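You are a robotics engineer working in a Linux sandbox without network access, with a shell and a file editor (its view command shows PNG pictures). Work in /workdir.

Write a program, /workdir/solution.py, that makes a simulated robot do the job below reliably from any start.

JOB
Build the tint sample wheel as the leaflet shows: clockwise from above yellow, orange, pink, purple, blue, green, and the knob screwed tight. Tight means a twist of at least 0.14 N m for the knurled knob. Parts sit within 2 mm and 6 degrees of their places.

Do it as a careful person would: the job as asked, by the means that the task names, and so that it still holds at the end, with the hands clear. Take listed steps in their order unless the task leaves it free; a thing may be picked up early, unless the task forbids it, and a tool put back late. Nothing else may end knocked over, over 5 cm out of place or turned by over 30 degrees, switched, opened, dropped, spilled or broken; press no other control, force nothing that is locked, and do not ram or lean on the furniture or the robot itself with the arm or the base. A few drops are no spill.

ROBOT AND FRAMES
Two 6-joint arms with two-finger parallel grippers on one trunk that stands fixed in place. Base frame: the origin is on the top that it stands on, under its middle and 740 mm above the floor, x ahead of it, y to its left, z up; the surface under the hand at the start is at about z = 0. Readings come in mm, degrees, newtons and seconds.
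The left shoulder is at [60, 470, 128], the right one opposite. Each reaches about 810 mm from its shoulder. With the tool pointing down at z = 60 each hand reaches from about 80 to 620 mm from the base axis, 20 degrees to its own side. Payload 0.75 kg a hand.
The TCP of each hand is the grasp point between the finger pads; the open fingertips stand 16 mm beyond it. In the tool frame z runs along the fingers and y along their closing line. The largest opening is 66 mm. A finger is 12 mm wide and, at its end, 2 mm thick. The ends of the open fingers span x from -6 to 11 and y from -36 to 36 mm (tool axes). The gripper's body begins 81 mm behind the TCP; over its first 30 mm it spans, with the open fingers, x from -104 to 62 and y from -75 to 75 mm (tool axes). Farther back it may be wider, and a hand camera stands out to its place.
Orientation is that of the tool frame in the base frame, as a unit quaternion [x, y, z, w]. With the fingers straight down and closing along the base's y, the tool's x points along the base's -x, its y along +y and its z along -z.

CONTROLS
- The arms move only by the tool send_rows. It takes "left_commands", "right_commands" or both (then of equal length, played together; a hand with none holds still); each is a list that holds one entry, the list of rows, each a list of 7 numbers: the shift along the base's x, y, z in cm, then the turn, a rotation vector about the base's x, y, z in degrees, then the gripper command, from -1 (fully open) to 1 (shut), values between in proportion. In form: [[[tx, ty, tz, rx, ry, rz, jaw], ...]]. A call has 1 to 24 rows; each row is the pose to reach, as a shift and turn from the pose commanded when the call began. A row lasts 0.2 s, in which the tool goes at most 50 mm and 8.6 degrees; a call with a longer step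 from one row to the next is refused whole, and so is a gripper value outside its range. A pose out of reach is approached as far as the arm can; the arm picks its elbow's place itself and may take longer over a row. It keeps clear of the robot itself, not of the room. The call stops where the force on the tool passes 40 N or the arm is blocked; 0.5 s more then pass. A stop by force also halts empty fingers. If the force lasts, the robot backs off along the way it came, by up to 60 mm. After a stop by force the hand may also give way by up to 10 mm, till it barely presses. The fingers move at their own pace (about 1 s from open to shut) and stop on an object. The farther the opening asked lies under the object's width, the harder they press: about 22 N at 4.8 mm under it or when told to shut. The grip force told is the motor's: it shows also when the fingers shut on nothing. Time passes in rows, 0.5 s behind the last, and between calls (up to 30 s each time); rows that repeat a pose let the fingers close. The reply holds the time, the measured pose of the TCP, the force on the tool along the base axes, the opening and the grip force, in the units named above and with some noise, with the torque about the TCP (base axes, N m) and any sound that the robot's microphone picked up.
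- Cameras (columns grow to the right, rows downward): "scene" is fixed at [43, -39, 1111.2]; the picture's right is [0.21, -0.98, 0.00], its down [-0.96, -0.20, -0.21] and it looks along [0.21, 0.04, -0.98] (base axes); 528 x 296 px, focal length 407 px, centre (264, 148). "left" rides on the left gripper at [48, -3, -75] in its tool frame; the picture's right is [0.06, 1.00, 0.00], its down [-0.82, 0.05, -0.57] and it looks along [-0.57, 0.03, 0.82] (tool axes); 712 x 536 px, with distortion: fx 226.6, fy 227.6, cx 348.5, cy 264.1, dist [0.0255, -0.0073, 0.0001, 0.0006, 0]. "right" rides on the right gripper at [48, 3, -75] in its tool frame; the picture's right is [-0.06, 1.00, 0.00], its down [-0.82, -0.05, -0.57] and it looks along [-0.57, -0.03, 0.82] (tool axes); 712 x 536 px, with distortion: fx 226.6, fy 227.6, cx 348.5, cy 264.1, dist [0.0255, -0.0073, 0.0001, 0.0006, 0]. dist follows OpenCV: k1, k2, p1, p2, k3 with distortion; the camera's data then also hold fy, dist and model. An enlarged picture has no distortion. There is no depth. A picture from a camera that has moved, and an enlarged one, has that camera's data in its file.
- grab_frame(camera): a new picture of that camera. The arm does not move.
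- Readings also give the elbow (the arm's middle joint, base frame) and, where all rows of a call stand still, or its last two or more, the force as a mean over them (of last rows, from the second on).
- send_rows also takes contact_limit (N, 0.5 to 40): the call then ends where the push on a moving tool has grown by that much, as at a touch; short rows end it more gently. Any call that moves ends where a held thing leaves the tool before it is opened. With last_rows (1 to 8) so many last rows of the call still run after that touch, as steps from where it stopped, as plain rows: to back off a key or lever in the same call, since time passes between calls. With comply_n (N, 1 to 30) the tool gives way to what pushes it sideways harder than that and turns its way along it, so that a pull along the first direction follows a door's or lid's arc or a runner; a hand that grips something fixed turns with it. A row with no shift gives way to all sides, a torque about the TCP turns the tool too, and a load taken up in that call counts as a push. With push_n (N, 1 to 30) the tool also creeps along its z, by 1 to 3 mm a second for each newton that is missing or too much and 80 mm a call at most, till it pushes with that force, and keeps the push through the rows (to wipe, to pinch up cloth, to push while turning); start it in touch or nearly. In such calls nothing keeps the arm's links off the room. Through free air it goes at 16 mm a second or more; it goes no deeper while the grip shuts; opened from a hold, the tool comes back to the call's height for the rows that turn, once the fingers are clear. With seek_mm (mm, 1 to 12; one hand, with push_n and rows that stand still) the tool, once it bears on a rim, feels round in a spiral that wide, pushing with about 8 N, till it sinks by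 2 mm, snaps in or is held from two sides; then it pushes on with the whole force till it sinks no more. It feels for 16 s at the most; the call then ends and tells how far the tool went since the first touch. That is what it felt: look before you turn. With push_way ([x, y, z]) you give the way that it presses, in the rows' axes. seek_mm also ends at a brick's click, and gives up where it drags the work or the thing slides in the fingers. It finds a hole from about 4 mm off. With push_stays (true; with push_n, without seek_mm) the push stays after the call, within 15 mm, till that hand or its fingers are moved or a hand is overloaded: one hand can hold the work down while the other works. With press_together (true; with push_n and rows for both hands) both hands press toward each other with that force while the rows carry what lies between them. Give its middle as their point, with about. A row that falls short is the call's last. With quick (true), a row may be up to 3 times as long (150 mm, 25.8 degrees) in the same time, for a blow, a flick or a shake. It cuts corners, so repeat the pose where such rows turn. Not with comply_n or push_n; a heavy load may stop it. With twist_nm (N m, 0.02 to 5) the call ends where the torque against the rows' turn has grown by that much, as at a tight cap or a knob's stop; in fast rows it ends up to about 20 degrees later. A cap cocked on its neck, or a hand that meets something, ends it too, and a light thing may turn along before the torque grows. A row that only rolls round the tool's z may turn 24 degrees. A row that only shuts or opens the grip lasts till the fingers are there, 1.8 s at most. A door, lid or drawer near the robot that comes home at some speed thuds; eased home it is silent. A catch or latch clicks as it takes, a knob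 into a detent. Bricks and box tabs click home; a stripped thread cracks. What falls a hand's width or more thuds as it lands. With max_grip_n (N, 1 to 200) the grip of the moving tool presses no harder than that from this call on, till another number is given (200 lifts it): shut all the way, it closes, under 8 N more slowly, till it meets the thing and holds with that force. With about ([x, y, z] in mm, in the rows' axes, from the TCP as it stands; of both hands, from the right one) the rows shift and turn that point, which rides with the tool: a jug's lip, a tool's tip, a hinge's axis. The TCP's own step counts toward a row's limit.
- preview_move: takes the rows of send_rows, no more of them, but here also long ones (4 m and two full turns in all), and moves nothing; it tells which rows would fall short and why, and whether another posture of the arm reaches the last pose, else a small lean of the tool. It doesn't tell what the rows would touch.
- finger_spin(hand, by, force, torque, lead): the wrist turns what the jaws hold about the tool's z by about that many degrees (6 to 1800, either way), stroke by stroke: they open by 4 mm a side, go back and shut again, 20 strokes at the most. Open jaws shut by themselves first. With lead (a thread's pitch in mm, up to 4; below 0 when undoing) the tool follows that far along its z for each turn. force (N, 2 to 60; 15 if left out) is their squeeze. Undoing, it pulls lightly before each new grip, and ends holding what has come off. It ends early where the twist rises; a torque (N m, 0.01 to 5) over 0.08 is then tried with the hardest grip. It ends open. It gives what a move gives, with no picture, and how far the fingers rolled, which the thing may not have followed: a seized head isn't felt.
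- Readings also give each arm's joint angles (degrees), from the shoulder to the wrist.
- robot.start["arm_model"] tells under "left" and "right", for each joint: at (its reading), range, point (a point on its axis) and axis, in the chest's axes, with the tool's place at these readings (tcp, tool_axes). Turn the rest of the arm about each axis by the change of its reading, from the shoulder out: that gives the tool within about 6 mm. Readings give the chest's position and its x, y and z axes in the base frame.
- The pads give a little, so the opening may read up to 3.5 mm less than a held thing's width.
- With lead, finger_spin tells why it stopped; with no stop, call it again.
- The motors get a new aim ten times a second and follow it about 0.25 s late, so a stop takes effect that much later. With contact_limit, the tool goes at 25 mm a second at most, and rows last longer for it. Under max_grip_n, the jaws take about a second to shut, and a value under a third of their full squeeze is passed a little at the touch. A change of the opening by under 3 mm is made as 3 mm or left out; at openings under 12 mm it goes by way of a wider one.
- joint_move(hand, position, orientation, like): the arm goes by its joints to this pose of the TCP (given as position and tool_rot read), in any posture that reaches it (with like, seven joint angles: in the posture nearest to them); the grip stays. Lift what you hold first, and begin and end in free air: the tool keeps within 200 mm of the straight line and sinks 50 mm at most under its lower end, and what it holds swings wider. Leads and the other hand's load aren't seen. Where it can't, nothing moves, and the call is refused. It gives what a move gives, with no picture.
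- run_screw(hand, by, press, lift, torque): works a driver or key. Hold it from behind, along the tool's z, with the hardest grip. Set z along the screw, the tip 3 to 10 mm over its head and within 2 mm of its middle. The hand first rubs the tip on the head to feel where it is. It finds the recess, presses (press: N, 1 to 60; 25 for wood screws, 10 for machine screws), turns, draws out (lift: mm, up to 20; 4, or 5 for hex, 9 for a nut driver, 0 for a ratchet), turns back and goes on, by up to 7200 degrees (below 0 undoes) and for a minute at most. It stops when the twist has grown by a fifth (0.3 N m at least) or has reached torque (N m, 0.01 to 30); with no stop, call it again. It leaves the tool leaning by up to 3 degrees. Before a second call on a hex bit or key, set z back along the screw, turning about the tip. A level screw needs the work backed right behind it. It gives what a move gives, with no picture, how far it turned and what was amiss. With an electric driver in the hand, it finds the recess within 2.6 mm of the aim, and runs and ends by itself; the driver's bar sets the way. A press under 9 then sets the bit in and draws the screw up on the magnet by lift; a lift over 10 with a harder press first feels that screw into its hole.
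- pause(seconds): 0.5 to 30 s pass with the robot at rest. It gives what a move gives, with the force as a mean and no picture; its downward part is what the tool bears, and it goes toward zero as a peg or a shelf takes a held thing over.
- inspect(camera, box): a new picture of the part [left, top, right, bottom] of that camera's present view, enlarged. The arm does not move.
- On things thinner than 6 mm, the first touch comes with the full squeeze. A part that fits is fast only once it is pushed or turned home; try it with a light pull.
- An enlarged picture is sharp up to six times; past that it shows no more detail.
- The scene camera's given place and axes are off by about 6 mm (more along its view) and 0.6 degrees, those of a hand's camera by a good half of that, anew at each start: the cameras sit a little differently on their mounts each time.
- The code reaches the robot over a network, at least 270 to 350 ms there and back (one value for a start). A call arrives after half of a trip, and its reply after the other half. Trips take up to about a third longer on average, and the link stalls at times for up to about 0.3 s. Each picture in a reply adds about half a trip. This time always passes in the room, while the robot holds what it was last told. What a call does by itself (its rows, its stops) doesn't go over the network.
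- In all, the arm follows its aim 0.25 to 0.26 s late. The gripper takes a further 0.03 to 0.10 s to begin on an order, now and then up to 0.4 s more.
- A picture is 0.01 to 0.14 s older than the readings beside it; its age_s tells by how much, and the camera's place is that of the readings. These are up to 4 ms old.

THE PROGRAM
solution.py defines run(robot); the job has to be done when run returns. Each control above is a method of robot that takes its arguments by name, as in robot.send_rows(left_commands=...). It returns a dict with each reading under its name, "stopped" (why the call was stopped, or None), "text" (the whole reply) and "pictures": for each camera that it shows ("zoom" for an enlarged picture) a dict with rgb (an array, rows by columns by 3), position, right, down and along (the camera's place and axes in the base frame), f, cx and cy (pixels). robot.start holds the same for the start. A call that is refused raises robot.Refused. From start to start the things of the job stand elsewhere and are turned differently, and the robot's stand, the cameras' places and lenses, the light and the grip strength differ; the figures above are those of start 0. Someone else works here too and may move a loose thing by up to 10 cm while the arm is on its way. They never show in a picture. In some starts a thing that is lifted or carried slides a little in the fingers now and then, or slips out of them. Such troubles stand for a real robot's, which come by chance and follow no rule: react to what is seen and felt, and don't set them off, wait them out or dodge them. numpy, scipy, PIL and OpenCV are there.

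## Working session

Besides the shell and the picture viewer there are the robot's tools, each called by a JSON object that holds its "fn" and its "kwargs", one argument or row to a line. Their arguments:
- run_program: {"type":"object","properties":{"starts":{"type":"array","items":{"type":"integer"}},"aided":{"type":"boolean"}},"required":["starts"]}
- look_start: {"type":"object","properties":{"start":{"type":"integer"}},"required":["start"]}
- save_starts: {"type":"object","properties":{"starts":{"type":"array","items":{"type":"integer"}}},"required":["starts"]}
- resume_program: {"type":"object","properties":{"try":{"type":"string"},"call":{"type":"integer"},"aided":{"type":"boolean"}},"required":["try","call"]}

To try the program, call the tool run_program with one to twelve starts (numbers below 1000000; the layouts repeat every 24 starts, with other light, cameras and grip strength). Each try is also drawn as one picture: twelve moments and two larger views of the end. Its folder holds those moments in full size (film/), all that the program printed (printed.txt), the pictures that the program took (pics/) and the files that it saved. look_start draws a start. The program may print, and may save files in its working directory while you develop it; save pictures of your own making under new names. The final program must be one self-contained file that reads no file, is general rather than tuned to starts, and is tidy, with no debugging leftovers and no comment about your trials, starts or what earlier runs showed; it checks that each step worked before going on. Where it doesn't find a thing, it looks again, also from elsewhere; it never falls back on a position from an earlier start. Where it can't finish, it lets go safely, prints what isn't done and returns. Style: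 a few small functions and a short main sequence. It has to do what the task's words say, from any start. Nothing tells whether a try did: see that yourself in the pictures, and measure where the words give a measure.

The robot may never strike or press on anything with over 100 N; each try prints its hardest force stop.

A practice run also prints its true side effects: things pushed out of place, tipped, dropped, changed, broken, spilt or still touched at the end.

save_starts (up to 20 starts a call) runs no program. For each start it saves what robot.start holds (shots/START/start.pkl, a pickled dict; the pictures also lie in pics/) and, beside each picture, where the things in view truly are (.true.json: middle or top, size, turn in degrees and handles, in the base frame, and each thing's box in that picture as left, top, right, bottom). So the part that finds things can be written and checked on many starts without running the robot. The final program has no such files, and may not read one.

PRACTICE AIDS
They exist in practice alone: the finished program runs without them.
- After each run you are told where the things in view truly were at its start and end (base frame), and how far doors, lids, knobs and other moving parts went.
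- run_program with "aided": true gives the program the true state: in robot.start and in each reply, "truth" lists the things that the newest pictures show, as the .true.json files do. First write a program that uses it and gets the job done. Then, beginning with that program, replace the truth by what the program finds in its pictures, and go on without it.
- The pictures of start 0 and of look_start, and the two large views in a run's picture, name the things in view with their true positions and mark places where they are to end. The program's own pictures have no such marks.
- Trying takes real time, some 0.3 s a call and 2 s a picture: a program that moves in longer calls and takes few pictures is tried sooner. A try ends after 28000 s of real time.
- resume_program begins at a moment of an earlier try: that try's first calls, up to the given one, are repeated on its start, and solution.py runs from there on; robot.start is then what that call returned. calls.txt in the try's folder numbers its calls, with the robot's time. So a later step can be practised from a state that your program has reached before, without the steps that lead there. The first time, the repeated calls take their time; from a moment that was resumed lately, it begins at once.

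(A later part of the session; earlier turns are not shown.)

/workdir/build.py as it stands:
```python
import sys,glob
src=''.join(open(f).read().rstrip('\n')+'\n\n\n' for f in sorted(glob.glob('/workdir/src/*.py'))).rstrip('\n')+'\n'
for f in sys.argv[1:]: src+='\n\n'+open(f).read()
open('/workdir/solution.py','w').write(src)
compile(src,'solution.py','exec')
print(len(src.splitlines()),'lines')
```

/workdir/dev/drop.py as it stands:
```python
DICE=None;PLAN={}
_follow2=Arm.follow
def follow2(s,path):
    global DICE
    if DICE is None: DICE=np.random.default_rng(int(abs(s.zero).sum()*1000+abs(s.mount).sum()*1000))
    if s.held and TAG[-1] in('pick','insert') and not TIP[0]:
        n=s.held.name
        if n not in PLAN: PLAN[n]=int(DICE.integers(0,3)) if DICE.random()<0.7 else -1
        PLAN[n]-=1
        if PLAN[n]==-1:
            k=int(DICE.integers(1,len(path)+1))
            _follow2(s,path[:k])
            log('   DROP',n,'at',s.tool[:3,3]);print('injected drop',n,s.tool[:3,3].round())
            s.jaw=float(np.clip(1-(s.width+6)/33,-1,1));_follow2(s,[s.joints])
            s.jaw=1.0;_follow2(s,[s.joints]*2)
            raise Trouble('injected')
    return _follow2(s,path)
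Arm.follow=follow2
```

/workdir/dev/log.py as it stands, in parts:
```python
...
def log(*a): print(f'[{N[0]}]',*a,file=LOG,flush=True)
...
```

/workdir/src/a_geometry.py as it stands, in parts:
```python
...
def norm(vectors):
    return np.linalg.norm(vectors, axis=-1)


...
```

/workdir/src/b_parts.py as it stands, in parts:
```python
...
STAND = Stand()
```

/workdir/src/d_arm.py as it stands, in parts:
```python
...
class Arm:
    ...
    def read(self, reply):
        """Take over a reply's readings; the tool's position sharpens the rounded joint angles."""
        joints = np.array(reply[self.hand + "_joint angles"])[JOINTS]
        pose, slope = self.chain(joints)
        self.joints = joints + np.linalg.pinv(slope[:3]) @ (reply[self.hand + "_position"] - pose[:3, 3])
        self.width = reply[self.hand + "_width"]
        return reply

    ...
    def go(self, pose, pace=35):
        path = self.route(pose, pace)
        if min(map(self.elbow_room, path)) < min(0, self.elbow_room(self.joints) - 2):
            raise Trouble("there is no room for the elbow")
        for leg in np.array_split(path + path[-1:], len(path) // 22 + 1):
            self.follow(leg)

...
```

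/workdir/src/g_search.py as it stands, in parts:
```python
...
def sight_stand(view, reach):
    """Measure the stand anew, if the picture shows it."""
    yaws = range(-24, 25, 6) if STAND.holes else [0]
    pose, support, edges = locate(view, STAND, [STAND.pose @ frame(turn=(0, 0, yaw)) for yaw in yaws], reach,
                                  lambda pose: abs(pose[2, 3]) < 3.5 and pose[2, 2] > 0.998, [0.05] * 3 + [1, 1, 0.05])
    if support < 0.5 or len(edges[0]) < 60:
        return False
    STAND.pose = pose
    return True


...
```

{"fn": "run_program", "kwargs": {
  "starts": [27,31,33,34,48,49]
}}

```text
start 27: the program ran to its end; ended at 1273 s after 775 calls; force stops 0; side effects: none; picture: runs/034_start27/film.png
truly, at the start (base frame, mm): spacer sleeve middle [125.0, 107.0, 11.0], turned 23.0 degrees; lens wheel middle [312.0, 198.0, 27.0], turned -103.0 degrees; yellow sample lens middle [280.0, -339.0, 21.0], turned -36.0 degrees; orange sample lens middle [201.0, -433.0, 21.0], turned 158.0 degrees; pink sample lens middle [289.0, -403.0, 21.0], turned -90.0 degrees; purple sample lens middle [187.0, -341.0, 21.0], turned -44.0 degrees; blue sample lens middle [266.0, -192.0, 17.0], turned 29.0 degrees; green sample lens middle [128.0, -264.0, 9.0], turned 139.0 degrees; keeper disc middle [401.0, -209.0, 20.0], turned -33.0 degrees; nylon washer middle [379.0, -350.0, 22.0], turned -90.0 degrees; knurled knob middle [383.0, -465.0, 14.0], turned -2.0 degrees; wheel foot middle [309.0, -45.0, 45.0], turned -90.0 degrees; left tint wheel parts board middle [290.0, 185.0, 12.0], turned -103.0 degrees; right tint wheel parts board middle [309.0, -325.0, 12.0], turned -90.0 degrees; tint wheel leaflet middle [581.0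, -49.0, 133.0], turned -90.0 degrees
truly, at the end (base frame, mm): lens wheel middle [309.0, -42.0, 45.0], turned -125.0 degrees; yellow sample lens middle [361.0, -79.0, 45.0], turned -68.0 degrees; orange sample lens middle [303.0, -106.0, 45.0], turned 142.0 degrees; pink sample lens middle [251.0, -69.0, 45.0], turned -82.0 degrees; purple sample lens middle [257.0, -5.0, 45.0], turned -10.0 degrees; blue sample lens middle [315.0, 22.0, 45.0], turned -27.0 degrees; green sample lens middle [367.0, -15.0, 45.0], turned 56.0 degrees; keeper disc middle [309.0, -43.0, 62.0], turned -79.0 degrees; nylon washer middle [308.0, -42.0, 72.0], turned -36.0 degrees; knurled knob middle [308.0, -42.0, 83.0], turned 101.0 degrees; right tint wheel parts board middle [309.0, -326.0, 12.0], turned -90.0 degrees; left tint wheel parts board middle [290.0, 185.0, 12.0], turned -103.0 degrees
calls 775 cpu 104

start 31: the program ran to its end; ended at 1397 s after 834 calls; force stops 0; side effects: none; picture: runs/034_start31/film.png
truly, at the start (base frame, mm): spacer sleeve middle [152.0, 168.0, 12.0], turned 89.0 degrees; lens wheel middle [316.0, 372.0, 21.0], turned 56.0 degrees; yellow sample lens middle [295.0, -394.0, 21.0], turned -71.0 degrees; orange sample lens middle [118.0, -250.0, 9.0], turned 127.0 degrees; pink sample lens middle [439.0, -431.0, 15.0], turned -172.0 degrees; purple sample lens middle [158.0, -358.0, 9.0], turned 164.0 degrees; blue sample lens middle [290.0, -232.0, 21.0], turned -89.0 degrees; green sample lens middle [222.0, -228.0, 21.0], turned 114.0 degrees; keeper disc middle [393.0, -190.0, 20.0], turned 139.0 degrees; nylon washer middle [382.0, -334.0, 22.0], turned -89.0 degrees; knurled knob middle [421.0,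 -308.0, 20.0], turned -13.0 degrees; wheel foot middle [309.0, -45.0, 45.0], turned -90.0 degrees; tint wheel leaflet middle [581.0, -59.0, 133.0], turned -91.0 degrees; left tint wheel parts board middle [304.0, 254.0, 12.0], turned -88.0 degrees; right tint wheel parts board middle [311.0, -310.0, 12.0], turned -89.0 degrees
truly, at the end (base frame, mm): spacer sleeve middle [310.0, -49.0, 25.0], turned -47.0 degrees; lens wheel middle [311.0, -49.0, 45.0], turned -23.0 degrees; yellow sample lens middle [374.0, -41.0, 45.0], turned -69.0 degrees; orange sample lens middle [349.0, -100.0, 45.0], turned 135.0 degrees; pink sample lens middle [286.0, -108.0, 45.0], turned -87.0 degrees; purple sample lens middle [247.0, -57.0, 45.0], turned -113.0 degrees; blue sample lens middle [272.0, 2.0, 45.0], turned -121.0 degrees; green sample lens middle [335.0, 10.0, 45.0], turned 39.0 degrees; keeper disc middle [310.0, -49.0, 62.0], turned 95.0 degrees; nylon washer middle [311.0, -49.0, 72.0], turned -45.0 degrees; knurled knob middle [310.0, -49.0, 83.0], turned -46.0 degrees; right tint wheel parts board middle [309.0, -310.0, 12.0], turned -90.0 degrees; left tint wheel parts board middle [304.0, 254.0, 12.0], turned -88.0 degrees
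knurled knob: it is no longer where it was
calls 834 cpu 113

start 33: the program ran to its end; ended at 1116 s after 650 calls; force stops 0; side effects: none; picture: runs/034_start33/film.png
truly, at the start (base frame, mm): spacer sleeve middle [243.0, 159.0, 23.0], turned 47.0 degrees; lens wheel middle [409.0, 333.0, 23.0], turned 141.0 degrees; yellow sample lens middle [330.0, -320.0, 21.0], turned -85.0 degrees; orange sample lens middle [244.0, -296.0, 21.0], turned -179.0 degrees; pink sample lens middle [371.0, -401.0, 21.0], turned -173.0 degrees; purple sample lens middle [233.0, -446.0, 16.0], turned -97.0 degrees; blue sample lens middle [323.0, -242.0, 21.0], turned -85.0 degrees; green sample lens middle [168.0, -287.0, 9.0], turned -148.0 degrees; keeper disc middle [413.0, -244.0, 20.0], turned -85.0 degrees; nylon washer middle [422.0, -336.0, 22.0], turned -85.0 degrees; knurled knob middle [483.0, -403.0, 20.0], turned -70.0 degrees; right tint wheel parts board middle [350.0, -318.0, 12.0], turned -85.0 degrees; left tint wheel parts board middle [351.0, 225.0, 12.0], turned -76.0 degrees; red tape gun middle [273.0, 829.0, 29.0], turned 10.0 degrees; wheel foot middle [359.0, -45.0, 45.0], turned -90.0 degrees
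truly, at the end (base frame, mm): lens wheel middle [355.0, -35.0, 45.0], turned 93.0 degrees; yellow sample lens middle [419.0, -32.0, 45.0], turned -109.0 degrees; orange sample lens middle [389.0, -88.0, 45.0], turned -168.0 degrees; pink sample lens middle [326.0, -92.0, 45.0], turned -103.0 degrees; purple sample lens middle [290.0, -38.0, 45.0], turned -8.0 degrees; blue sample lens middle [320.0, 18.0, 45.0], turned -95.0 degrees; green sample lens middle [384.0, 22.0, 45.0], turned 136.0 degrees; keeper disc middle [355.0, -35.0, 62.0], turned -75.0 degrees; nylon washer middle [356.0, -35.0, 72.0], turned -123.0 degrees; knurled knob middle [355.0, -35.0, 83.0], turned -57.0 degrees; right tint wheel parts board middle [349.0, -318.0, 12.0], turned -84.0 degrees; left tint wheel parts board middle [351.0, 224.0, 12.0], turned -76.0 degrees
calls 650 cpu 88

start 34: the program ran to its end; ended at 1167 s after 675 calls; force stops 0; side effects: none; picture: runs/034_start34/film.png
truly, at the start (base frame, mm): spacer sleeve middle [243.0, 261.0, 23.0], turned -76.0 degrees; lens wheel middle [409.0, 169.0, 23.0], turned 99.0 degrees; yellow sample lens middle [339.0, -325.0, 21.0], turned -90.0 degrees; orange sample lens middle [201.0, -205.0, 9.0], turned 102.0 degrees; pink sample lens middle [346.0, -448.0, 21.0], turned 87.0 degrees; purple sample lens middle [185.0, -315.0, 9.0], turned -126.0 degrees; blue sample lens middle [305.0, -220.0, 21.0], turned 176.0 degrees; green sample lens middle [278.0, -431.0, 21.0], turned 140.0 degrees; keeper disc middle [429.0, -257.0, 20.0], turned -90.0 degrees; nylon washer middle [429.0, -350.0, 22.0], turned -90.0 degrees; knurled knob middle [368.0, -395.0, 20.0], turned -115.0 degrees; left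 tint wheel parts board middle [359.0, 246.0, 12.0], turned -84.0 degrees; right tint wheel parts board middle [359.0, -325.0, 12.0], turned -90.0 degrees; red tape gun middle [273.0, 829.0, 29.0], turned 10.0 degrees; wheel foot middle [359.0, -45.0, 45.0], turned -90.0 degrees
truly, at the end (base frame, mm): lens wheel middle [360.0, -46.0, 45.0], turned 103.0 degrees; yellow sample lens middle [422.0, -31.0, 45.0], turned -104.0 degrees; orange sample lens middle [403.0, -93.0, 45.0], turned 141.0 degrees; pink sample lens middle [341.0, -107.0, 45.0], turned 76.0 degrees; purple sample lens middle [297.0, -61.0, 45.0], turned -170.0 degrees; blue sample lens middle [316.0, 0.0, 45.0], turned 150.0 degrees; green sample lens middle [378.0, 15.0, 45.0], turned 100.0 degrees; keeper disc middle [360.0, -46.0, 62.0], turned -56.0 degrees; nylon washer middle [360.0, -46.0, 72.0], turned -117.0 degrees; knurled knob middle [360.0, -46.0, 83.0], turned -131.0 degrees; right tint wheel parts board middle [359.0, -326.0, 12.0], turned -90.0 degrees; left tint wheel parts board middle [359.0, 246.0, 12.0], turned -84.0 degrees
green lens: it is no longer where it was
calls 675 cpu 106

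start 48: the program ran to its end; ended at 1293 s after 779 calls; force stops 0; side effects: none; picture: runs/034_start48/film.png
truly, at the start (base frame, mm): spacer sleeve middle [212.0, 130.0, 11.0], turned -64.0 degrees; lens wheel middle [389.0, 274.0, 27.0], turned -87.0 degrees; yellow sample lens middle [319.0, -337.0, 21.0], turned 28.0 degrees; orange sample lens middle [247.0, -226.0, 21.0], turned -56.0 degrees; pink sample lens middle [339.0, -403.0, 21.0], turned -90.0 degrees; purple sample lens middle [215.0, -446.0, 11.0], turned 19.0 degrees; blue sample lens middle [339.0, -247.0, 21.0], turned -90.0 degrees; green sample lens middle [202.0, -327.0, 9.0], turned 89.0 degrees; keeper disc middle [429.0, -257.0, 20.0], turned -90.0 degrees; nylon washer middle [429.0, -350.0, 22.0], turned -90.0 degrees; knurled knob middle [460.0, -393.0, 20.0], turned -22.0 degrees; right tint wheel parts board middle [359.0, -325.0, 12.0], turned -90.0 degrees; left tint wheel parts board middle [372.0, 256.0, 12.0], turned -87.0 degrees; red tape gun middle [273.0, 829.0, 29.0], turned 10.0 degrees; wheel foot middle [359.0, -45.0, 45.0], turned -90.0 degrees
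truly, at the end (base frame, mm): lens wheel middle [360.0, -47.0, 45.0], turned -79.0 degrees; yellow sample lens middle [423.0, -34.0, 45.0], turned -15.0 degrees; orange sample lens middle [402.0, -95.0, 45.0], turned -115.0 degrees; pink sample lens middle [339.0, -108.0, 45.0], turned -59.0 degrees; purple sample lens middle [297.0, -60.0, 45.0], turned 132.0 degrees; blue sample lens middle [317.0, 1.0, 45.0], turned -69.0 degrees; green sample lens middle [380.0, 13.0, 45.0], turned -112.0 degrees; keeper disc middle [359.0, -47.0, 62.0], turned -111.0 degrees; nylon washer middle [360.0, -47.0, 72.0], turned -20.0 degrees; knurled knob middle [360.0, -47.0, 83.0], turned 13.0 degrees; right tint wheel parts board middle [359.0, -325.0, 12.0], turned -90.0 degrees; left tint wheel parts board middle [370.0, 256.0, 12.0], turned -87.0 degrees
orange lens: it is no longer where it was
calls 779 cpu 121

start 49: the program ran to its end; ended at 1541 s after 925 calls; force stops 0; side effects: none; picture: runs/034_start49/film.png
truly, at the start (base frame, mm): spacer sleeve middle [163.0, 205.0, 11.0], turned 86.0 degrees; lens wheel middle [365.0, 323.0, 21.0], turned -59.0 degrees; yellow sample lens middle [317.0, -347.0, 21.0], turned 63.0 degrees; orange sample lens middle [125.0, -313.0, 9.0], turned -149.0 degrees; pink sample lens middle [278.0, -459.0, 17.0], turned -16.0 degrees; purple sample lens middle [214.0, -374.0, 21.0], turned 132.0 degrees; blue sample lens middle [267.0, -227.0, 21.0], turned 11.0 degrees; green sample lens middle [170.0, -240.0, 15.0], turned 109.0 degrees; keeper disc middle [372.0, -194.0, 19.0], turned -180.0 degrees; nylon washer middle [379.0, -350.0, 22.0], turned -90.0 degrees; knurled knob middle [430.0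, -431.0, 20.0], turned -138.0 degrees; left tint wheel parts board middle [328.0, 210.0, 12.0], turned -95.0 degrees; right tint wheel parts board middle [309.0, -325.0, 12.0], turned -90.0 degrees; red tape gun middle [223.0, 829.0, 29.0], turned 10.0 degrees
truly, at the end (base frame, mm): lens wheel middle [305.0, -37.0, 45.0], turned -74.0 degrees; yellow sample lens middle [351.0, -81.0, 45.0], turned 54.0 degrees; orange sample lens middle [290.0, -99.0, 45.0], turned 163.0 degrees; pink sample lens middle [244.0, -55.0, 45.0], turned 119.0 degrees; purple sample lens middle [259.0, 7.0, 45.0], turned -163.0 degrees; blue sample lens middle [321.0, 25.0, 45.0], turned -18.0 degrees; green sample lens middle [367.0, -19.0, 45.0], turned -96.0 degrees; keeper disc middle [306.0, -36.0, 62.0], turned 142.0 degrees; nylon washer middle [305.0, -36.0, 72.0], turned -116.0 degrees; knurled knob middle [306.0, -36.0, 83.0], turned -22.0 degrees; right tint wheel parts board middle [309.0, -325.0, 12.0], turned -90.0 degrees; left tint wheel parts board middle [328.0, 210.0, 12.0], turned -95.0 degrees
purple lens: it is no longer where it was
purple lens: stopped in row 17 (right hand): the held thing left the tool; the commanded pose is now the measured one
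nylon washer: the stand is no longer where it was
calls 925 cpu 136
```

```bash
cd /workdir; cat > off/audit.py <<'E'
import sys,re,glob,numpy as np
for d in sorted(glob.glob(f'/workdir/runs/{sys.argv[1]}')):
    L=open(d+'/log.txt').read().splitlines()
    tw=[l.split()[-1] for l in L if '< feeling_stroke' in l];go=[l.split()[-1] for l in L if '< sight_knob' in l]
    ctx='';F=[];S=[];last=None;picks=0
    for l in L:
        m=re.match(r'\[(\d+)\] > (pick|insert|set_down|screw_down) \w+ (\w+)',l)
        if m: ctx=m[2]+' '+m[3];picks+=m[2]=='pick'
        m=re.search(r'^\[(\d+)\].* F \[(.*)\]',l)
        if m: F.append((round(np.linalg.norm(np.array(m[2].split(),float))),m[1],ctx))
        m=re.search(r'^\[(\d+)\] +locate STAND sup (\S+) n \d+ <\[(.*?)\]',l)
        if m and float(m[2])>0.5:
            p=np.array(m[3].split(),float)
            if last is not None and np.linalg.norm((p-last)[:2])>3.2: S.append((m[1],ctx,(p-last)[:2].round().tolist()))
            last=p
    big={}
    for f,n,c in sorted(F): 
        if f>17: big[c]=(f,n)
    print(d.split('/')[-1],'picks',picks,'twist',tw,'to go',go[0],go[-1],'force',big,'jumps',S)
E
python3 off/audit.py '034*'; grep -B12 -A8 'stand is no longer' runs/034_start49/log.txt | cut -c1-170 | head -24; grep STOPPED runs/034_start49/log.txt | cut -c100-260
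```

```text
034_start27 picks 14 twist ['0.28'] to go 7.69 0.35 force {} jumps []
034_start31 picks 13 twist ['0.06', '0.14', '0.24'] to go 7.37 0.25 force {} jumps []
034_start33 picks 11 twist ['0.25'] to go 7.95 0.08 force {} jumps []
034_start34 picks 12 twist ['0.25'] to go 8.12 0.46 force {} jumps []
034_start48 picks 12 twist ['0.07', '0.17', '0.24'] to go 7.44 -0.09 force {} jumps []
034_start49 picks 16 twist ['0.07', '0.09', '0.26'] to go 7.89 -0.25 force {} jumps []
[582]        [ 0.04  0.71 12.56] F [-1.6 -2.   2.6]
[583]        [-1.28  0.82  8.29] F [1.7 1.  1.9]
[584]        [ 0.88 -1.62  6.93] F [ 1.9 -0.8  2.6]
[585]        [-0.35 -0.03  4.47] F [0.2 0.  1.5]
[586]        [0.13 0.37 1.55] F [ 0.8 -0.6  2.9]
[587]        [ 0.16  0.84 -0.43] F [0.9 0.7 3.7]
[587]    lower -> -0.43 tilt [-0.58  0.07  0.76] joints [ 15.   1. 132.  18.  34. -49.]
[588]    open_to 0.00 -> 20.9
[589] > insert right nylon washer
[591] > measure_load right nylon washer
[592]    locate nylon washer sup 0.91 n 58 <[309.76 -43.69 118.48] z[-0.02  0.02  1.  ]> d [-1.2   0.11  2.6  -0.52 -0.4   0.  ]
[593]    locate STAND sup 0.50 n 411 <[308.7  -42.7   -1.05] z[0.01 0.   1.  ]> d [-0.22 -0.11 -0.1  -0.17  0.41  0.05]
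[593] ! insert Trouble('the stand is no longer where it was')
[593] ! fit Trouble('the stand is no longer where it was')
[593] > back_off left
[593] > back_off right
[593] > set_down right nylon washer
[601]        [-0.06 -3.43 10.79] F [-2.  -6.7  1.2]
[602]        [-0.69  4.2  11.89] F [0.5 0.4 1.6]
[603]        [ 0.46  0.3  10.22] F [1.1 0.8 2.3]
[604]        [-0.66 -0.14  6.59] F [-0.4  2.3  1.9]
[605]        [-0.3   0.01  3.67] F [0.3 2.1 1.4]
 pose is now the measured one [139.0, -293.8, 365.8] [262.2, -32.7, 139.5] [336.0, 435.8, 253.1]
```

```bash
cd /workdir; for n in 33 49; do grep -E 'locate STAND|> insert|> screw' runs/034_start$n/log.txt | sed -E 's/.*locate STAND sup (\S+) n [0-9]+ <\[ *(\S+) +(\S+).*/\2,\3/; s/.*> (insert|screw_down) \w+ (\w+).*/|\2/' | tr '\n' ' '; echo; sed -n '/> screw_down/,$p' runs/034_start$n/log.txt | grep -E 'locate knurled|centre' | cut -c1-90; done; grep -h 'locate STAND' runs/027*/log.txt runs/034*/log.txt | awk '{print $5}' | sort -n | head -20 | tr '\n' ' '
```

```text
|spacer 367.06,-46.82 367.08,-46.51 |lens [118]    locate STAND sup 0.00 n 0 None  367.75,-46.37 |yellow 367.59,-46.85 367.04,-46.84 |orange 367.4,-46.81 366.8,-46.98 |pink 367.27,-46.67 366.87,-45.87 |purple 367.38,-46.36 367.05,-46.65 |blue 367.39,-46.04 367.09,-45.95 |green 368.16,-45.55 366.88,-47.35 366.78,-47.32 366.82,-47.28 366.81,-47.51 366.84,-47.5 366.8,-47.54 366.82,-46.7 |keeper 366.24,-47.38 367.09,-46.88 |nylon 366.89,-46.89 366.73,-47.12 |knurled 366.85,-46.92 366.39,-47.46 |knurled 
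[501]    locate knurled knob sup 0.94 n 79 <[367.02 -47.13  82.55] z[0.01 0.   1.  ]> d [ 
[508]    locate knurled knob sup 0.97 n 83 <[366.93 -46.62  82.54] z[-0.02 -0.01  1.  ]> d
[510]    centre [0.51 0.02 0.13]
[517]    locate knurled knob sup 0.97 n 83 <[364.84 -42.5   81.03] z[0.   0.01 1.  ]> d [-
[522]    centre [ 0.44 -0.45  0.6 ]
[529]    locate knurled knob sup 0.95 n 83 <[364.92 -42.47  80.14] z[-0.01 -0.01  1.  ]> d
[534]    centre [0.08 0.17 0.47]
[541]    locate knurled knob sup 0.97 n 84 <[364.43 -39.84  78.96] z[-0.01 -0.    1.  ]> d
[543]    centre [-0.12  0.5  -0.53]
[550]    locate knurled knob sup 0.93 n 80 <[364.   -39.23  77.9 ] z[-0.01 -0.01  1.  ]> d
[557]    centre [ 0.15  0.06 -0.09]
[564]    locate knurled knob sup 0.97 n 83 <[363.53 -37.55  77.02] z[-0.01 -0.01  1.  ]> d
[565]    centre [-0.1  -0.18  0.66]
[572]    locate knurled knob sup 0.93 n 81 <[363.31 -37.37  75.74] z[-0.   -0.01  1.  ]> d
[585]    centre [-0.    0.46  0.24]
[646]    locate knurled knob sup 0.98 n 84 <[363.21 -36.74  74.68] z[-0.01 -0.    1.  ]> d
|spacer 309.15,-41.98 309.07,-41.99 |lens [124]    locate STAND sup 0.00 n 0 None  309.05,-42.3 |yellow 309.01,-42.24 309.01,-42.33 |orange 309.19,-42.19 308.65,-41.96 |pink 308.85,-41.97 308.96,-41.85 308.9,-41.7 |purple 309.02,-41.61 |purple 308.95,-42.27 309.01,-41.84 |blue 309.61,-41.54 309.16,-42.4 |green 308.77,-42.78 308.86,-42.56 308.88,-42.58 308.99,-42.55 308.95,-42.36 309.6,-42.63 309.04,-42.72 309.12,-42.45 |keeper 308.78,-42.98 308.92,-42.59 |nylon 308.7,-42.7 308.8,-42.48 |nylon 308.76,-42.62 309.01,-42.84 |knurled 308.62,-42.79 308.82,-42.66 |knurled 
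[699]    locate knurled knob sup 0.90 n 80 <[309.01 -42.4   82.49] z[0. 0. 1.]> d [ 0.19  
[707]    locate knurled knob sup 0.98 n 83 <[308.62 -42.47  81.87] z[-0.02 -0.01  1.  ]> d
[714]    centre [ 0.27 -0.01  0.36]
[721]    locate knurled knob sup 0.98 n 85 <[308.56 -42.4   80.93] z[-0.01 -0.01  1.  ]> d
[722]    centre [ 0.19 -0.37 -0.49]
[729]    locate knurled knob sup 0.92 n 80 <[307.72 -40.65  79.84] z[ 0.01 -0.01  1.  ]> d
[732]    centre [-0.12  0.47  0.75]
[739]    locate knurled knob sup 0.95 n 84 <[307.13 -39.06  78.74] z[-0.    0.01  1.  ]> d
[742]    centre [-0.28  0.29 -0.32]
[749]    locate knurled knob sup 0.95 n 84 <[305.66 -36.17  77.82] z[-0. -0.  1.]> d [-1.4
[755]    centre [-0.23  0.15  0.45]
[762]    locate knurled knob sup 0.98 n 85 <[305.46 -33.8   76.57] z[ 0. -0.  1.]> d [-0.2
[771]    centre [ 0.19 -0.06  0.25]
[832]    locate knurled knob sup 0.99 n 84 <[305.05 -34.31  75.89] z[-0.01 -0.01  1.  ]> d
[841]    centre [-0.23  0.44  0.35]
[902]    locate knurled knob sup 0.98 n 82 <[305.09 -34.09  74.61] z[-0.01 -0.    1.  ]> d
[910]    centre [-0.29 -0.22 -0.17]
[921]    locate knurled knob sup 0.95 n 81 <[305.01 -34.26  74.35] z[-0.01 -0.    1.  ]> d
0.00 0.00 0.00 0.00 0.00 0.00 0.00 0.00 0.00 0.00 0.00 0.00 0.50 0.55 0.55 0.56 0.56 0.56 0.57 0.57 
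```

View /workdir/runs/034_start49/v593_insert.jpg

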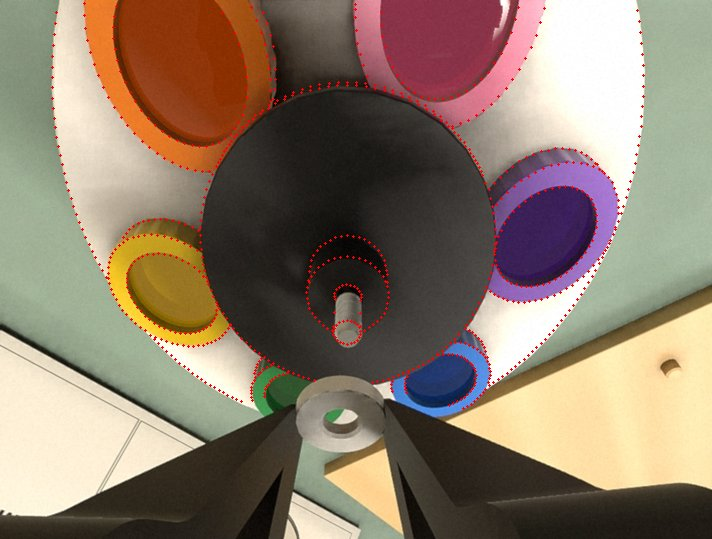

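```bash
cd /workdir; sed -i 's/if support < 0.5 or len(edges\[0\]) < 60:/if support < 0.4 or len(edges[0]) < 60:/' src/g_search.py; grep -n 'support < 0.4' src/g_search.py; python3 build.py dev/log.py dev/drop.py
```

```text
103:            if support < 0.45:
114:    if support < 0.4 or len(edges[0]) < 60:
1286 lines
```

{"fn": "run_program", "kwargs": {
  "starts": [24,51,53,54]
}}

```text
start 24: the program ran to its end; ended at 1555 s after 941 calls; force stops 0; side effects: none; picture: runs/035_start24/film.png
truly, at the start (base frame, mm): spacer sleeve middle [212.0, 130.0, 11.0], turned -64.0 degrees; lens wheel middle [389.0, 274.0, 27.0], turned -87.0 degrees; yellow sample lens middle [319.0, -337.0, 21.0], turned 28.0 degrees; orange sample lens middle [247.0, -226.0, 21.0], turned -56.0 degrees; pink sample lens middle [339.0, -403.0, 21.0], turned -90.0 degrees; purple sample lens middle [215.0, -446.0, 11.0], turned 19.0 degrees; blue sample lens middle [339.0, -247.0, 21.0], turned -90.0 degrees; green sample lens middle [202.0, -327.0, 9.0], turned 89.0 degrees; keeper disc middle [429.0, -257.0, 20.0], turned -90.0 degrees; nylon washer middle [429.0, -350.0, 22.0], turned -90.0 degrees; knurled knob middle [460.0, -393.0, 20.0], turned -22.0 degrees; right tint wheel parts board middle [359.0, -325.0, 12.0], turned -90.0 degrees; left tint wheel parts board middle [372.0, 256.0, 12.0], turned -87.0 degrees; tint wheel leaflet middle [617.0, -124.0, 133.0], turned -88.0 degrees; red tape gun middle [273.0, 829.0, 29.0], turned 10.0 degrees; wheel foot middle [359.0, -45.0, 45.0], turned -90.0 degrees
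truly, at the end (base frame, mm): lens wheel middle [357.0, -44.0, 45.0], turned -76.0 degrees; yellow sample lens middle [419.0, -29.0, 45.0], turned -18.0 degrees; orange sample lens middle [401.0, -91.0, 45.0], turned -68.0 degrees; pink sample lens middle [339.0, -106.0, 45.0], turned -88.0 degrees; purple sample lens middle [295.0, -60.0, 45.0], turned 133.0 degrees; blue sample lens middle [312.0, 2.0, 45.0], turned -146.0 degrees; green sample lens middle [374.0, 17.0, 45.0], turned 130.0 degrees; keeper disc middle [356.0, -44.0, 62.0], turned -101.0 degrees; nylon washer middle [357.0, -44.0, 72.0], turned -70.0 degrees; knurled knob middle [357.0, -44.0, 83.0], turned -22.0 degrees; right tint wheel parts board middle [355.0, -327.0, 12.0], turned -90.0 degrees; left tint wheel parts board middle [369.0, 256.0, 12.0], turned -87.0 degrees
injected drop lens wheel [367.  50. 135.]
lens wheel: injected
yellow lens: it is no longer where it was
injected drop blue lens [315.   3.  97.]
blue lens: injected
injected drop green lens [ 259. -285.  138.]
green lens: injected
injected drop keeper disc [ 431. -255.  135.]
keeper disc: injected
injected drop nylon washer [ 428. -348.  137.]
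nylon washer: injected
calls 941 cpu 151

start 51: the program ran to its end; ended at 1562 s after 807 calls; force stops 5, the hardest at 48 N; side effects: none; picture: runs/035_start51/film.png
truly, at the start (base frame, mm): spacer sleeve middle [125.0, 107.0, 11.0], turned 23.0 degrees; lens wheel middle [312.0, 198.0, 27.0], turned -103.0 degrees; yellow sample lens middle [280.0, -339.0, 21.0], turned -36.0 degrees; orange sample lens middle [201.0, -433.0, 21.0], turned 158.0 degrees; pink sample lens middle [289.0, -403.0, 21.0], turned -90.0 degrees; purple sample lens middle [187.0, -341.0, 21.0], turned -44.0 degrees; blue sample lens middle [266.0, -192.0, 17.0], turned 29.0 degrees; green sample lens middle [128.0, -264.0, 9.0], turned 139.0 degrees; keeper disc middle [401.0, -209.0, 20.0], turned -33.0 degrees; nylon washer middle [379.0, -350.0, 22.0], turned -90.0 degrees; knurled knob middle [383.0, -465.0, 14.0], turned -2.0 degrees; wheel foot middle [309.0, -45.0, 45.0], turned -90.0 degrees; left tint wheel parts board middle [290.0, 185.0, 12.0], turned -103.0 degrees; right tint wheel parts board middle [309.0, -325.0, 12.0], turned -90.0 degrees; tint wheel leaflet middle [581.0, -49.0, 133.0], turned -90.0 degrees
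truly, at the end (base frame, mm): lens wheel middle [313.0, -31.0, 45.0], turned -128.0 degrees; yellow sample lens middle [364.0, -70.0, 45.0], turned -82.0 degrees; orange sample lens middle [304.0, -94.0, 43.0], turned 40.0 degrees; pink sample lens middle [253.0, -56.0, 43.0], turned -63.0 degrees; purple sample lens middle [262.0, 7.0, 45.0], turned -62.0 degrees; blue sample lens middle [244.0, -116.0, 9.0], turned 54.0 degrees; green sample lens middle [128.0, -264.0, 9.0], turned 139.0 degrees; keeper disc middle [401.0, -209.0, 20.0], turned -33.0 degrees; nylon washer middle [379.0, -350.0, 22.0], turned -90.0 degrees; knurled knob middle [383.0, -465.0, 14.0], turned -2.0 degrees; wheel foot middle [313.0, -32.0, 45.0], turned -86.0 degrees; right tint wheel parts board middle [309.0, -325.0, 12.0], turned -90.0 degrees; left tint wheel parts board middle [288.0, 184.0, 12.0], turned -103.0 degrees; tint wheel leaflet middle [581.0, -49.0, 133.0], turned -90.0 degrees
injected drop spacer sleeve [311. -53. 137.]
spacer sleeve: injected
lens wheel: stopped in row 7 (left hand): the held thing left the tool; the commanded pose is now the measured one
injected drop lens wheel [313. -50. 135.]
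lens wheel: injected
injected drop orange lens [ 200. -439.   75.]
orange lens: injected
injected drop pink lens [ 282. -412.   45.]
pink lens: injected
injected drop purple lens [ 194. -284.  120.]
purple lens: injected
purple lens: the fingers met something
injected drop blue lens [ 264. -195.  132.]
blue lens: injected
blue lens: stopped in row 5 (right hand): the force on the tool passed its limit at 44 N (the readings are from after the stop); the commanded pose is now the measured one
blue lens: stopped in row 3 (right hand): the force on the tool passed its limit at 44 N (the readings are from after the stop); the commanded pose is now the measured one
blue lens: stopped in row 3 (right hand): the force on the tool passed its limit at 40 N (the readings are from after the stop); the commanded pose is now the measured one
blue lens: the fingers met something
blue lens: stopped in row 5 (right hand): the force on the tool passed its limit at 45 N (the readings are from after the stop); the commanded pose is now the measured one
blue lens: the fingers met something
blue lens: stopped in row 5 (right hand): the force on the tool passed its limit at 48 N (the readings are from after the stop); the commanded pose is now the measured one
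Stopped: the blue lens could not be fitted. Not fitted: blue lens, green lens, keeper disc, nylon washer, knurled knob.
calls 807 cpu 173

start 53: the program ran to its end; ended at 2368 s after 1280 calls; force stops 0; side effects: none; picture: runs/035_start53/film.png
truly, at the start (base frame, mm): spacer sleeve middle [222.0, 186.0, 12.0], turned 89.0 degrees; lens wheel middle [400.0, 237.0, 27.0], turned -90.0 degrees; yellow sample lens middle [339.0, -325.0, 21.0], turned -90.0 degrees; orange sample lens middle [244.0, -188.0, 15.0], turned 176.0 degrees; pink sample lens middle [454.0, -467.0, 14.0], turned -111.0 degrees; purple sample lens middle [188.0, -425.0, 9.0], turned -26.0 degrees; blue sample lens middle [333.0, -207.0, 21.0], turned 52.0 degrees; green sample lens middle [206.0, -300.0, 9.0], turned -169.0 degrees; keeper disc middle [429.0, -257.0, 20.0], turned -90.0 degrees; nylon washer middle [429.0, -350.0, 22.0], turned -90.0 degrees; knurled knob middle [402.0, -395.0, 20.0], turned 48.0 degrees; right tint wheel parts board middle [359.0, -325.0, 12.0], turned -90.0 degrees; left tint wheel parts board middle [383.0, 219.0, 12.0], turned -90.0 degrees; wheel foot middle [359.0, -45.0, 45.0], turned -90.0 degrees
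truly, at the end (base frame, mm): lens wheel middle [360.0, -45.0, 45.0], turned -97.0 degrees; yellow sample lens middle [423.0, -52.0, 45.0], turned -99.0 degrees; orange sample lens middle [385.0, -104.0, 45.0], turned 147.0 degrees; pink sample lens middle [225.0, -81.0, 9.0], turned -59.0 degrees; purple sample lens middle [297.0, -37.0, 45.0], turned 117.0 degrees; blue sample lens middle [332.0, 21.0, 50.0], turned -114.0 degrees; green sample lens middle [398.0, 6.0, 44.0], turned 141.0 degrees; keeper disc middle [360.0, -45.0, 62.0], turned -105.0 degrees; nylon washer middle [360.0, -45.0, 72.0], turned -104.0 degrees; knurled knob middle [360.0, -45.0, 83.0], turned 96.0 degrees; right tint wheel parts board middle [359.0, -325.0, 12.0], turned -90.0 degrees; left tint wheel parts board middle [381.0, 221.0, 12.0], turned -90.0 degrees
injected drop spacer sleeve [204. -16.  86.]
spacer sleeve: injected
spacer sleeve: it was not found
spacer sleeve: it was not found
spacer sleeve: it was not found
injected drop pink lens [324. -93. 139.]
pink lens: injected
pink lens: it was not found
injected drop purple lens [ 251. -405.  138.]
purple lens: injected
purple lens: it was not found
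injected drop blue lens [ 344. -140.  137.]
blue lens: injected
blue lens: it was not found
injected drop keeper disc [ 415. -198.  138.]
keeper disc: injected
calls 1280 cpu 304

start 54: the program ran to its end; ended at 1839 s after 1021 calls; force stops 0; side effects: none; picture: runs/035_start54/film.png
truly, at the start (base frame, mm): spacer sleeve middle [230.0, 103.0, 12.0], turned -87.0 degrees; lens wheel middle [387.0, 332.0, 21.0], turned 52.0 degrees; yellow sample lens middle [354.0, -368.0, 21.0], turned -141.0 degrees; orange sample lens middle [192.0, -210.0, 9.0], turned -120.0 degrees; pink sample lens middle [308.0, -460.0, 16.0], turned -82.0 degrees; purple sample lens middle [199.0, -447.0, 9.0], turned -150.0 degrees; blue sample lens middle [407.0, -462.0, 15.0], turned 129.0 degrees; green sample lens middle [211.0, -305.0, 9.0], turned 81.0 degrees; keeper disc middle [429.0, -257.0, 20.0], turned -90.0 degrees; nylon washer middle [429.0, -350.0, 22.0], turned -90.0 degrees; knurled knob middle [473.0, -360.0, 20.0], turned -9.0 degrees; wheel foot middle [359.0, -45.0, 45.0], turned -90.0 degrees; right tint wheel parts board middle [359.0, -325.0, 12.0], turned -90.0 degrees; left tint wheel parts board middle [382.0, 215.0, 12.0], turned -90.0 degrees; tint wheel leaflet middle [632.0, -58.0, 133.0], turned -91.0 degrees
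truly, at the end (base frame, mm): spacer sleeve middle [361.0, -45.0, 25.0], turned -114.0 degrees; lens wheel middle [361.0, -46.0, 45.0], turned 41.0 degrees; yellow sample lens middle [424.0, -34.0, 45.0], turned -39.0 degrees; orange sample lens middle [402.0, -95.0, 45.0], turned -91.0 degrees; pink sample lens middle [340.0, -106.0, 45.0], turned -171.0 degrees; purple sample lens middle [298.0, -57.0, 45.0], turned -96.0 degrees; blue sample lens middle [319.0, 3.0, 45.0], turned 162.0 degrees; green sample lens middle [382.0, 14.0, 45.0], turned 173.0 degrees; keeper disc middle [361.0, -46.0, 62.0], turned -121.0 degrees; nylon washer middle [361.0, -46.0, 72.0], turned -107.0 degrees; knurled knob middle [361.0, -45.0, 83.0], turned 36.0 degrees; right tint wheel parts board middle [357.0, -326.0, 12.0], turned -90.0 degrees; left tint wheel parts board middle [382.0, 215.0, 12.0], turned -90.0 degrees
injected drop spacer sleeve [358. -49. 141.]
spacer sleeve: injected
injected drop lens wheel [362. -12. 134.]
lens wheel: injected
injected drop yellow lens [ 345. -373.   72.]
yellow lens: injected
orange lens: it is no longer where it was
injected drop orange lens [ 185. -124.   49.]
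orange lens: injected
injected drop purple lens [ 275. -236.  137.]
purple lens: injected
injected drop blue lens [310.   3.  91.]
blue lens: injected
injected drop green lens [ 267. -224.  138.]
green lens: injected
injected drop keeper disc [ 425. -262.  130.]
keeper disc: injected
calls 1021 cpu 171
```

```bash
cd /workdir && ls && ls -d */035* 2>/dev/null; ls tries 2>/dev/null | tail -20; wc -l src/*.py dev/*.py
```

```text
build.py
dev
mont.py
off
pics
runs
shots
solution.py
src
start0
runs/035_start24
runs/035_start51
runs/035_start53
runs/035_start54
   86 src/a_geometry.py
  108 src/b_parts.py
  136 src/c_view.py
  232 src/d_arm.py
   63 src/e_calibrate.py
   77 src/f_plan.py
  143 src/g_search.py
  176 src/h_handle.py
   68 src/h_knob.py
   60 src/i_main.py
   53 dev/base0.py
   12 dev/close.py
   12 dev/data.py
   18 dev/drop.py
    9 dev/e1.py
   36 dev/e2.py
   20 dev/e3.py
   33 dev/e4.py
   58 dev/e5.py
   31 dev/e6.py
   27 dev/fit0.py
   27 dev/flip.py
   39 dev/k1.py
   49 dev/k2.py
   37 dev/k3.py
   31 dev/k4.py
  101 dev/log.py
   26 dev/p1.py
    3 dev/peek.py
   17 dev/resume.py
   13 dev/vis_test.py
   48 dev/wheelposes.py
 1849 total
```

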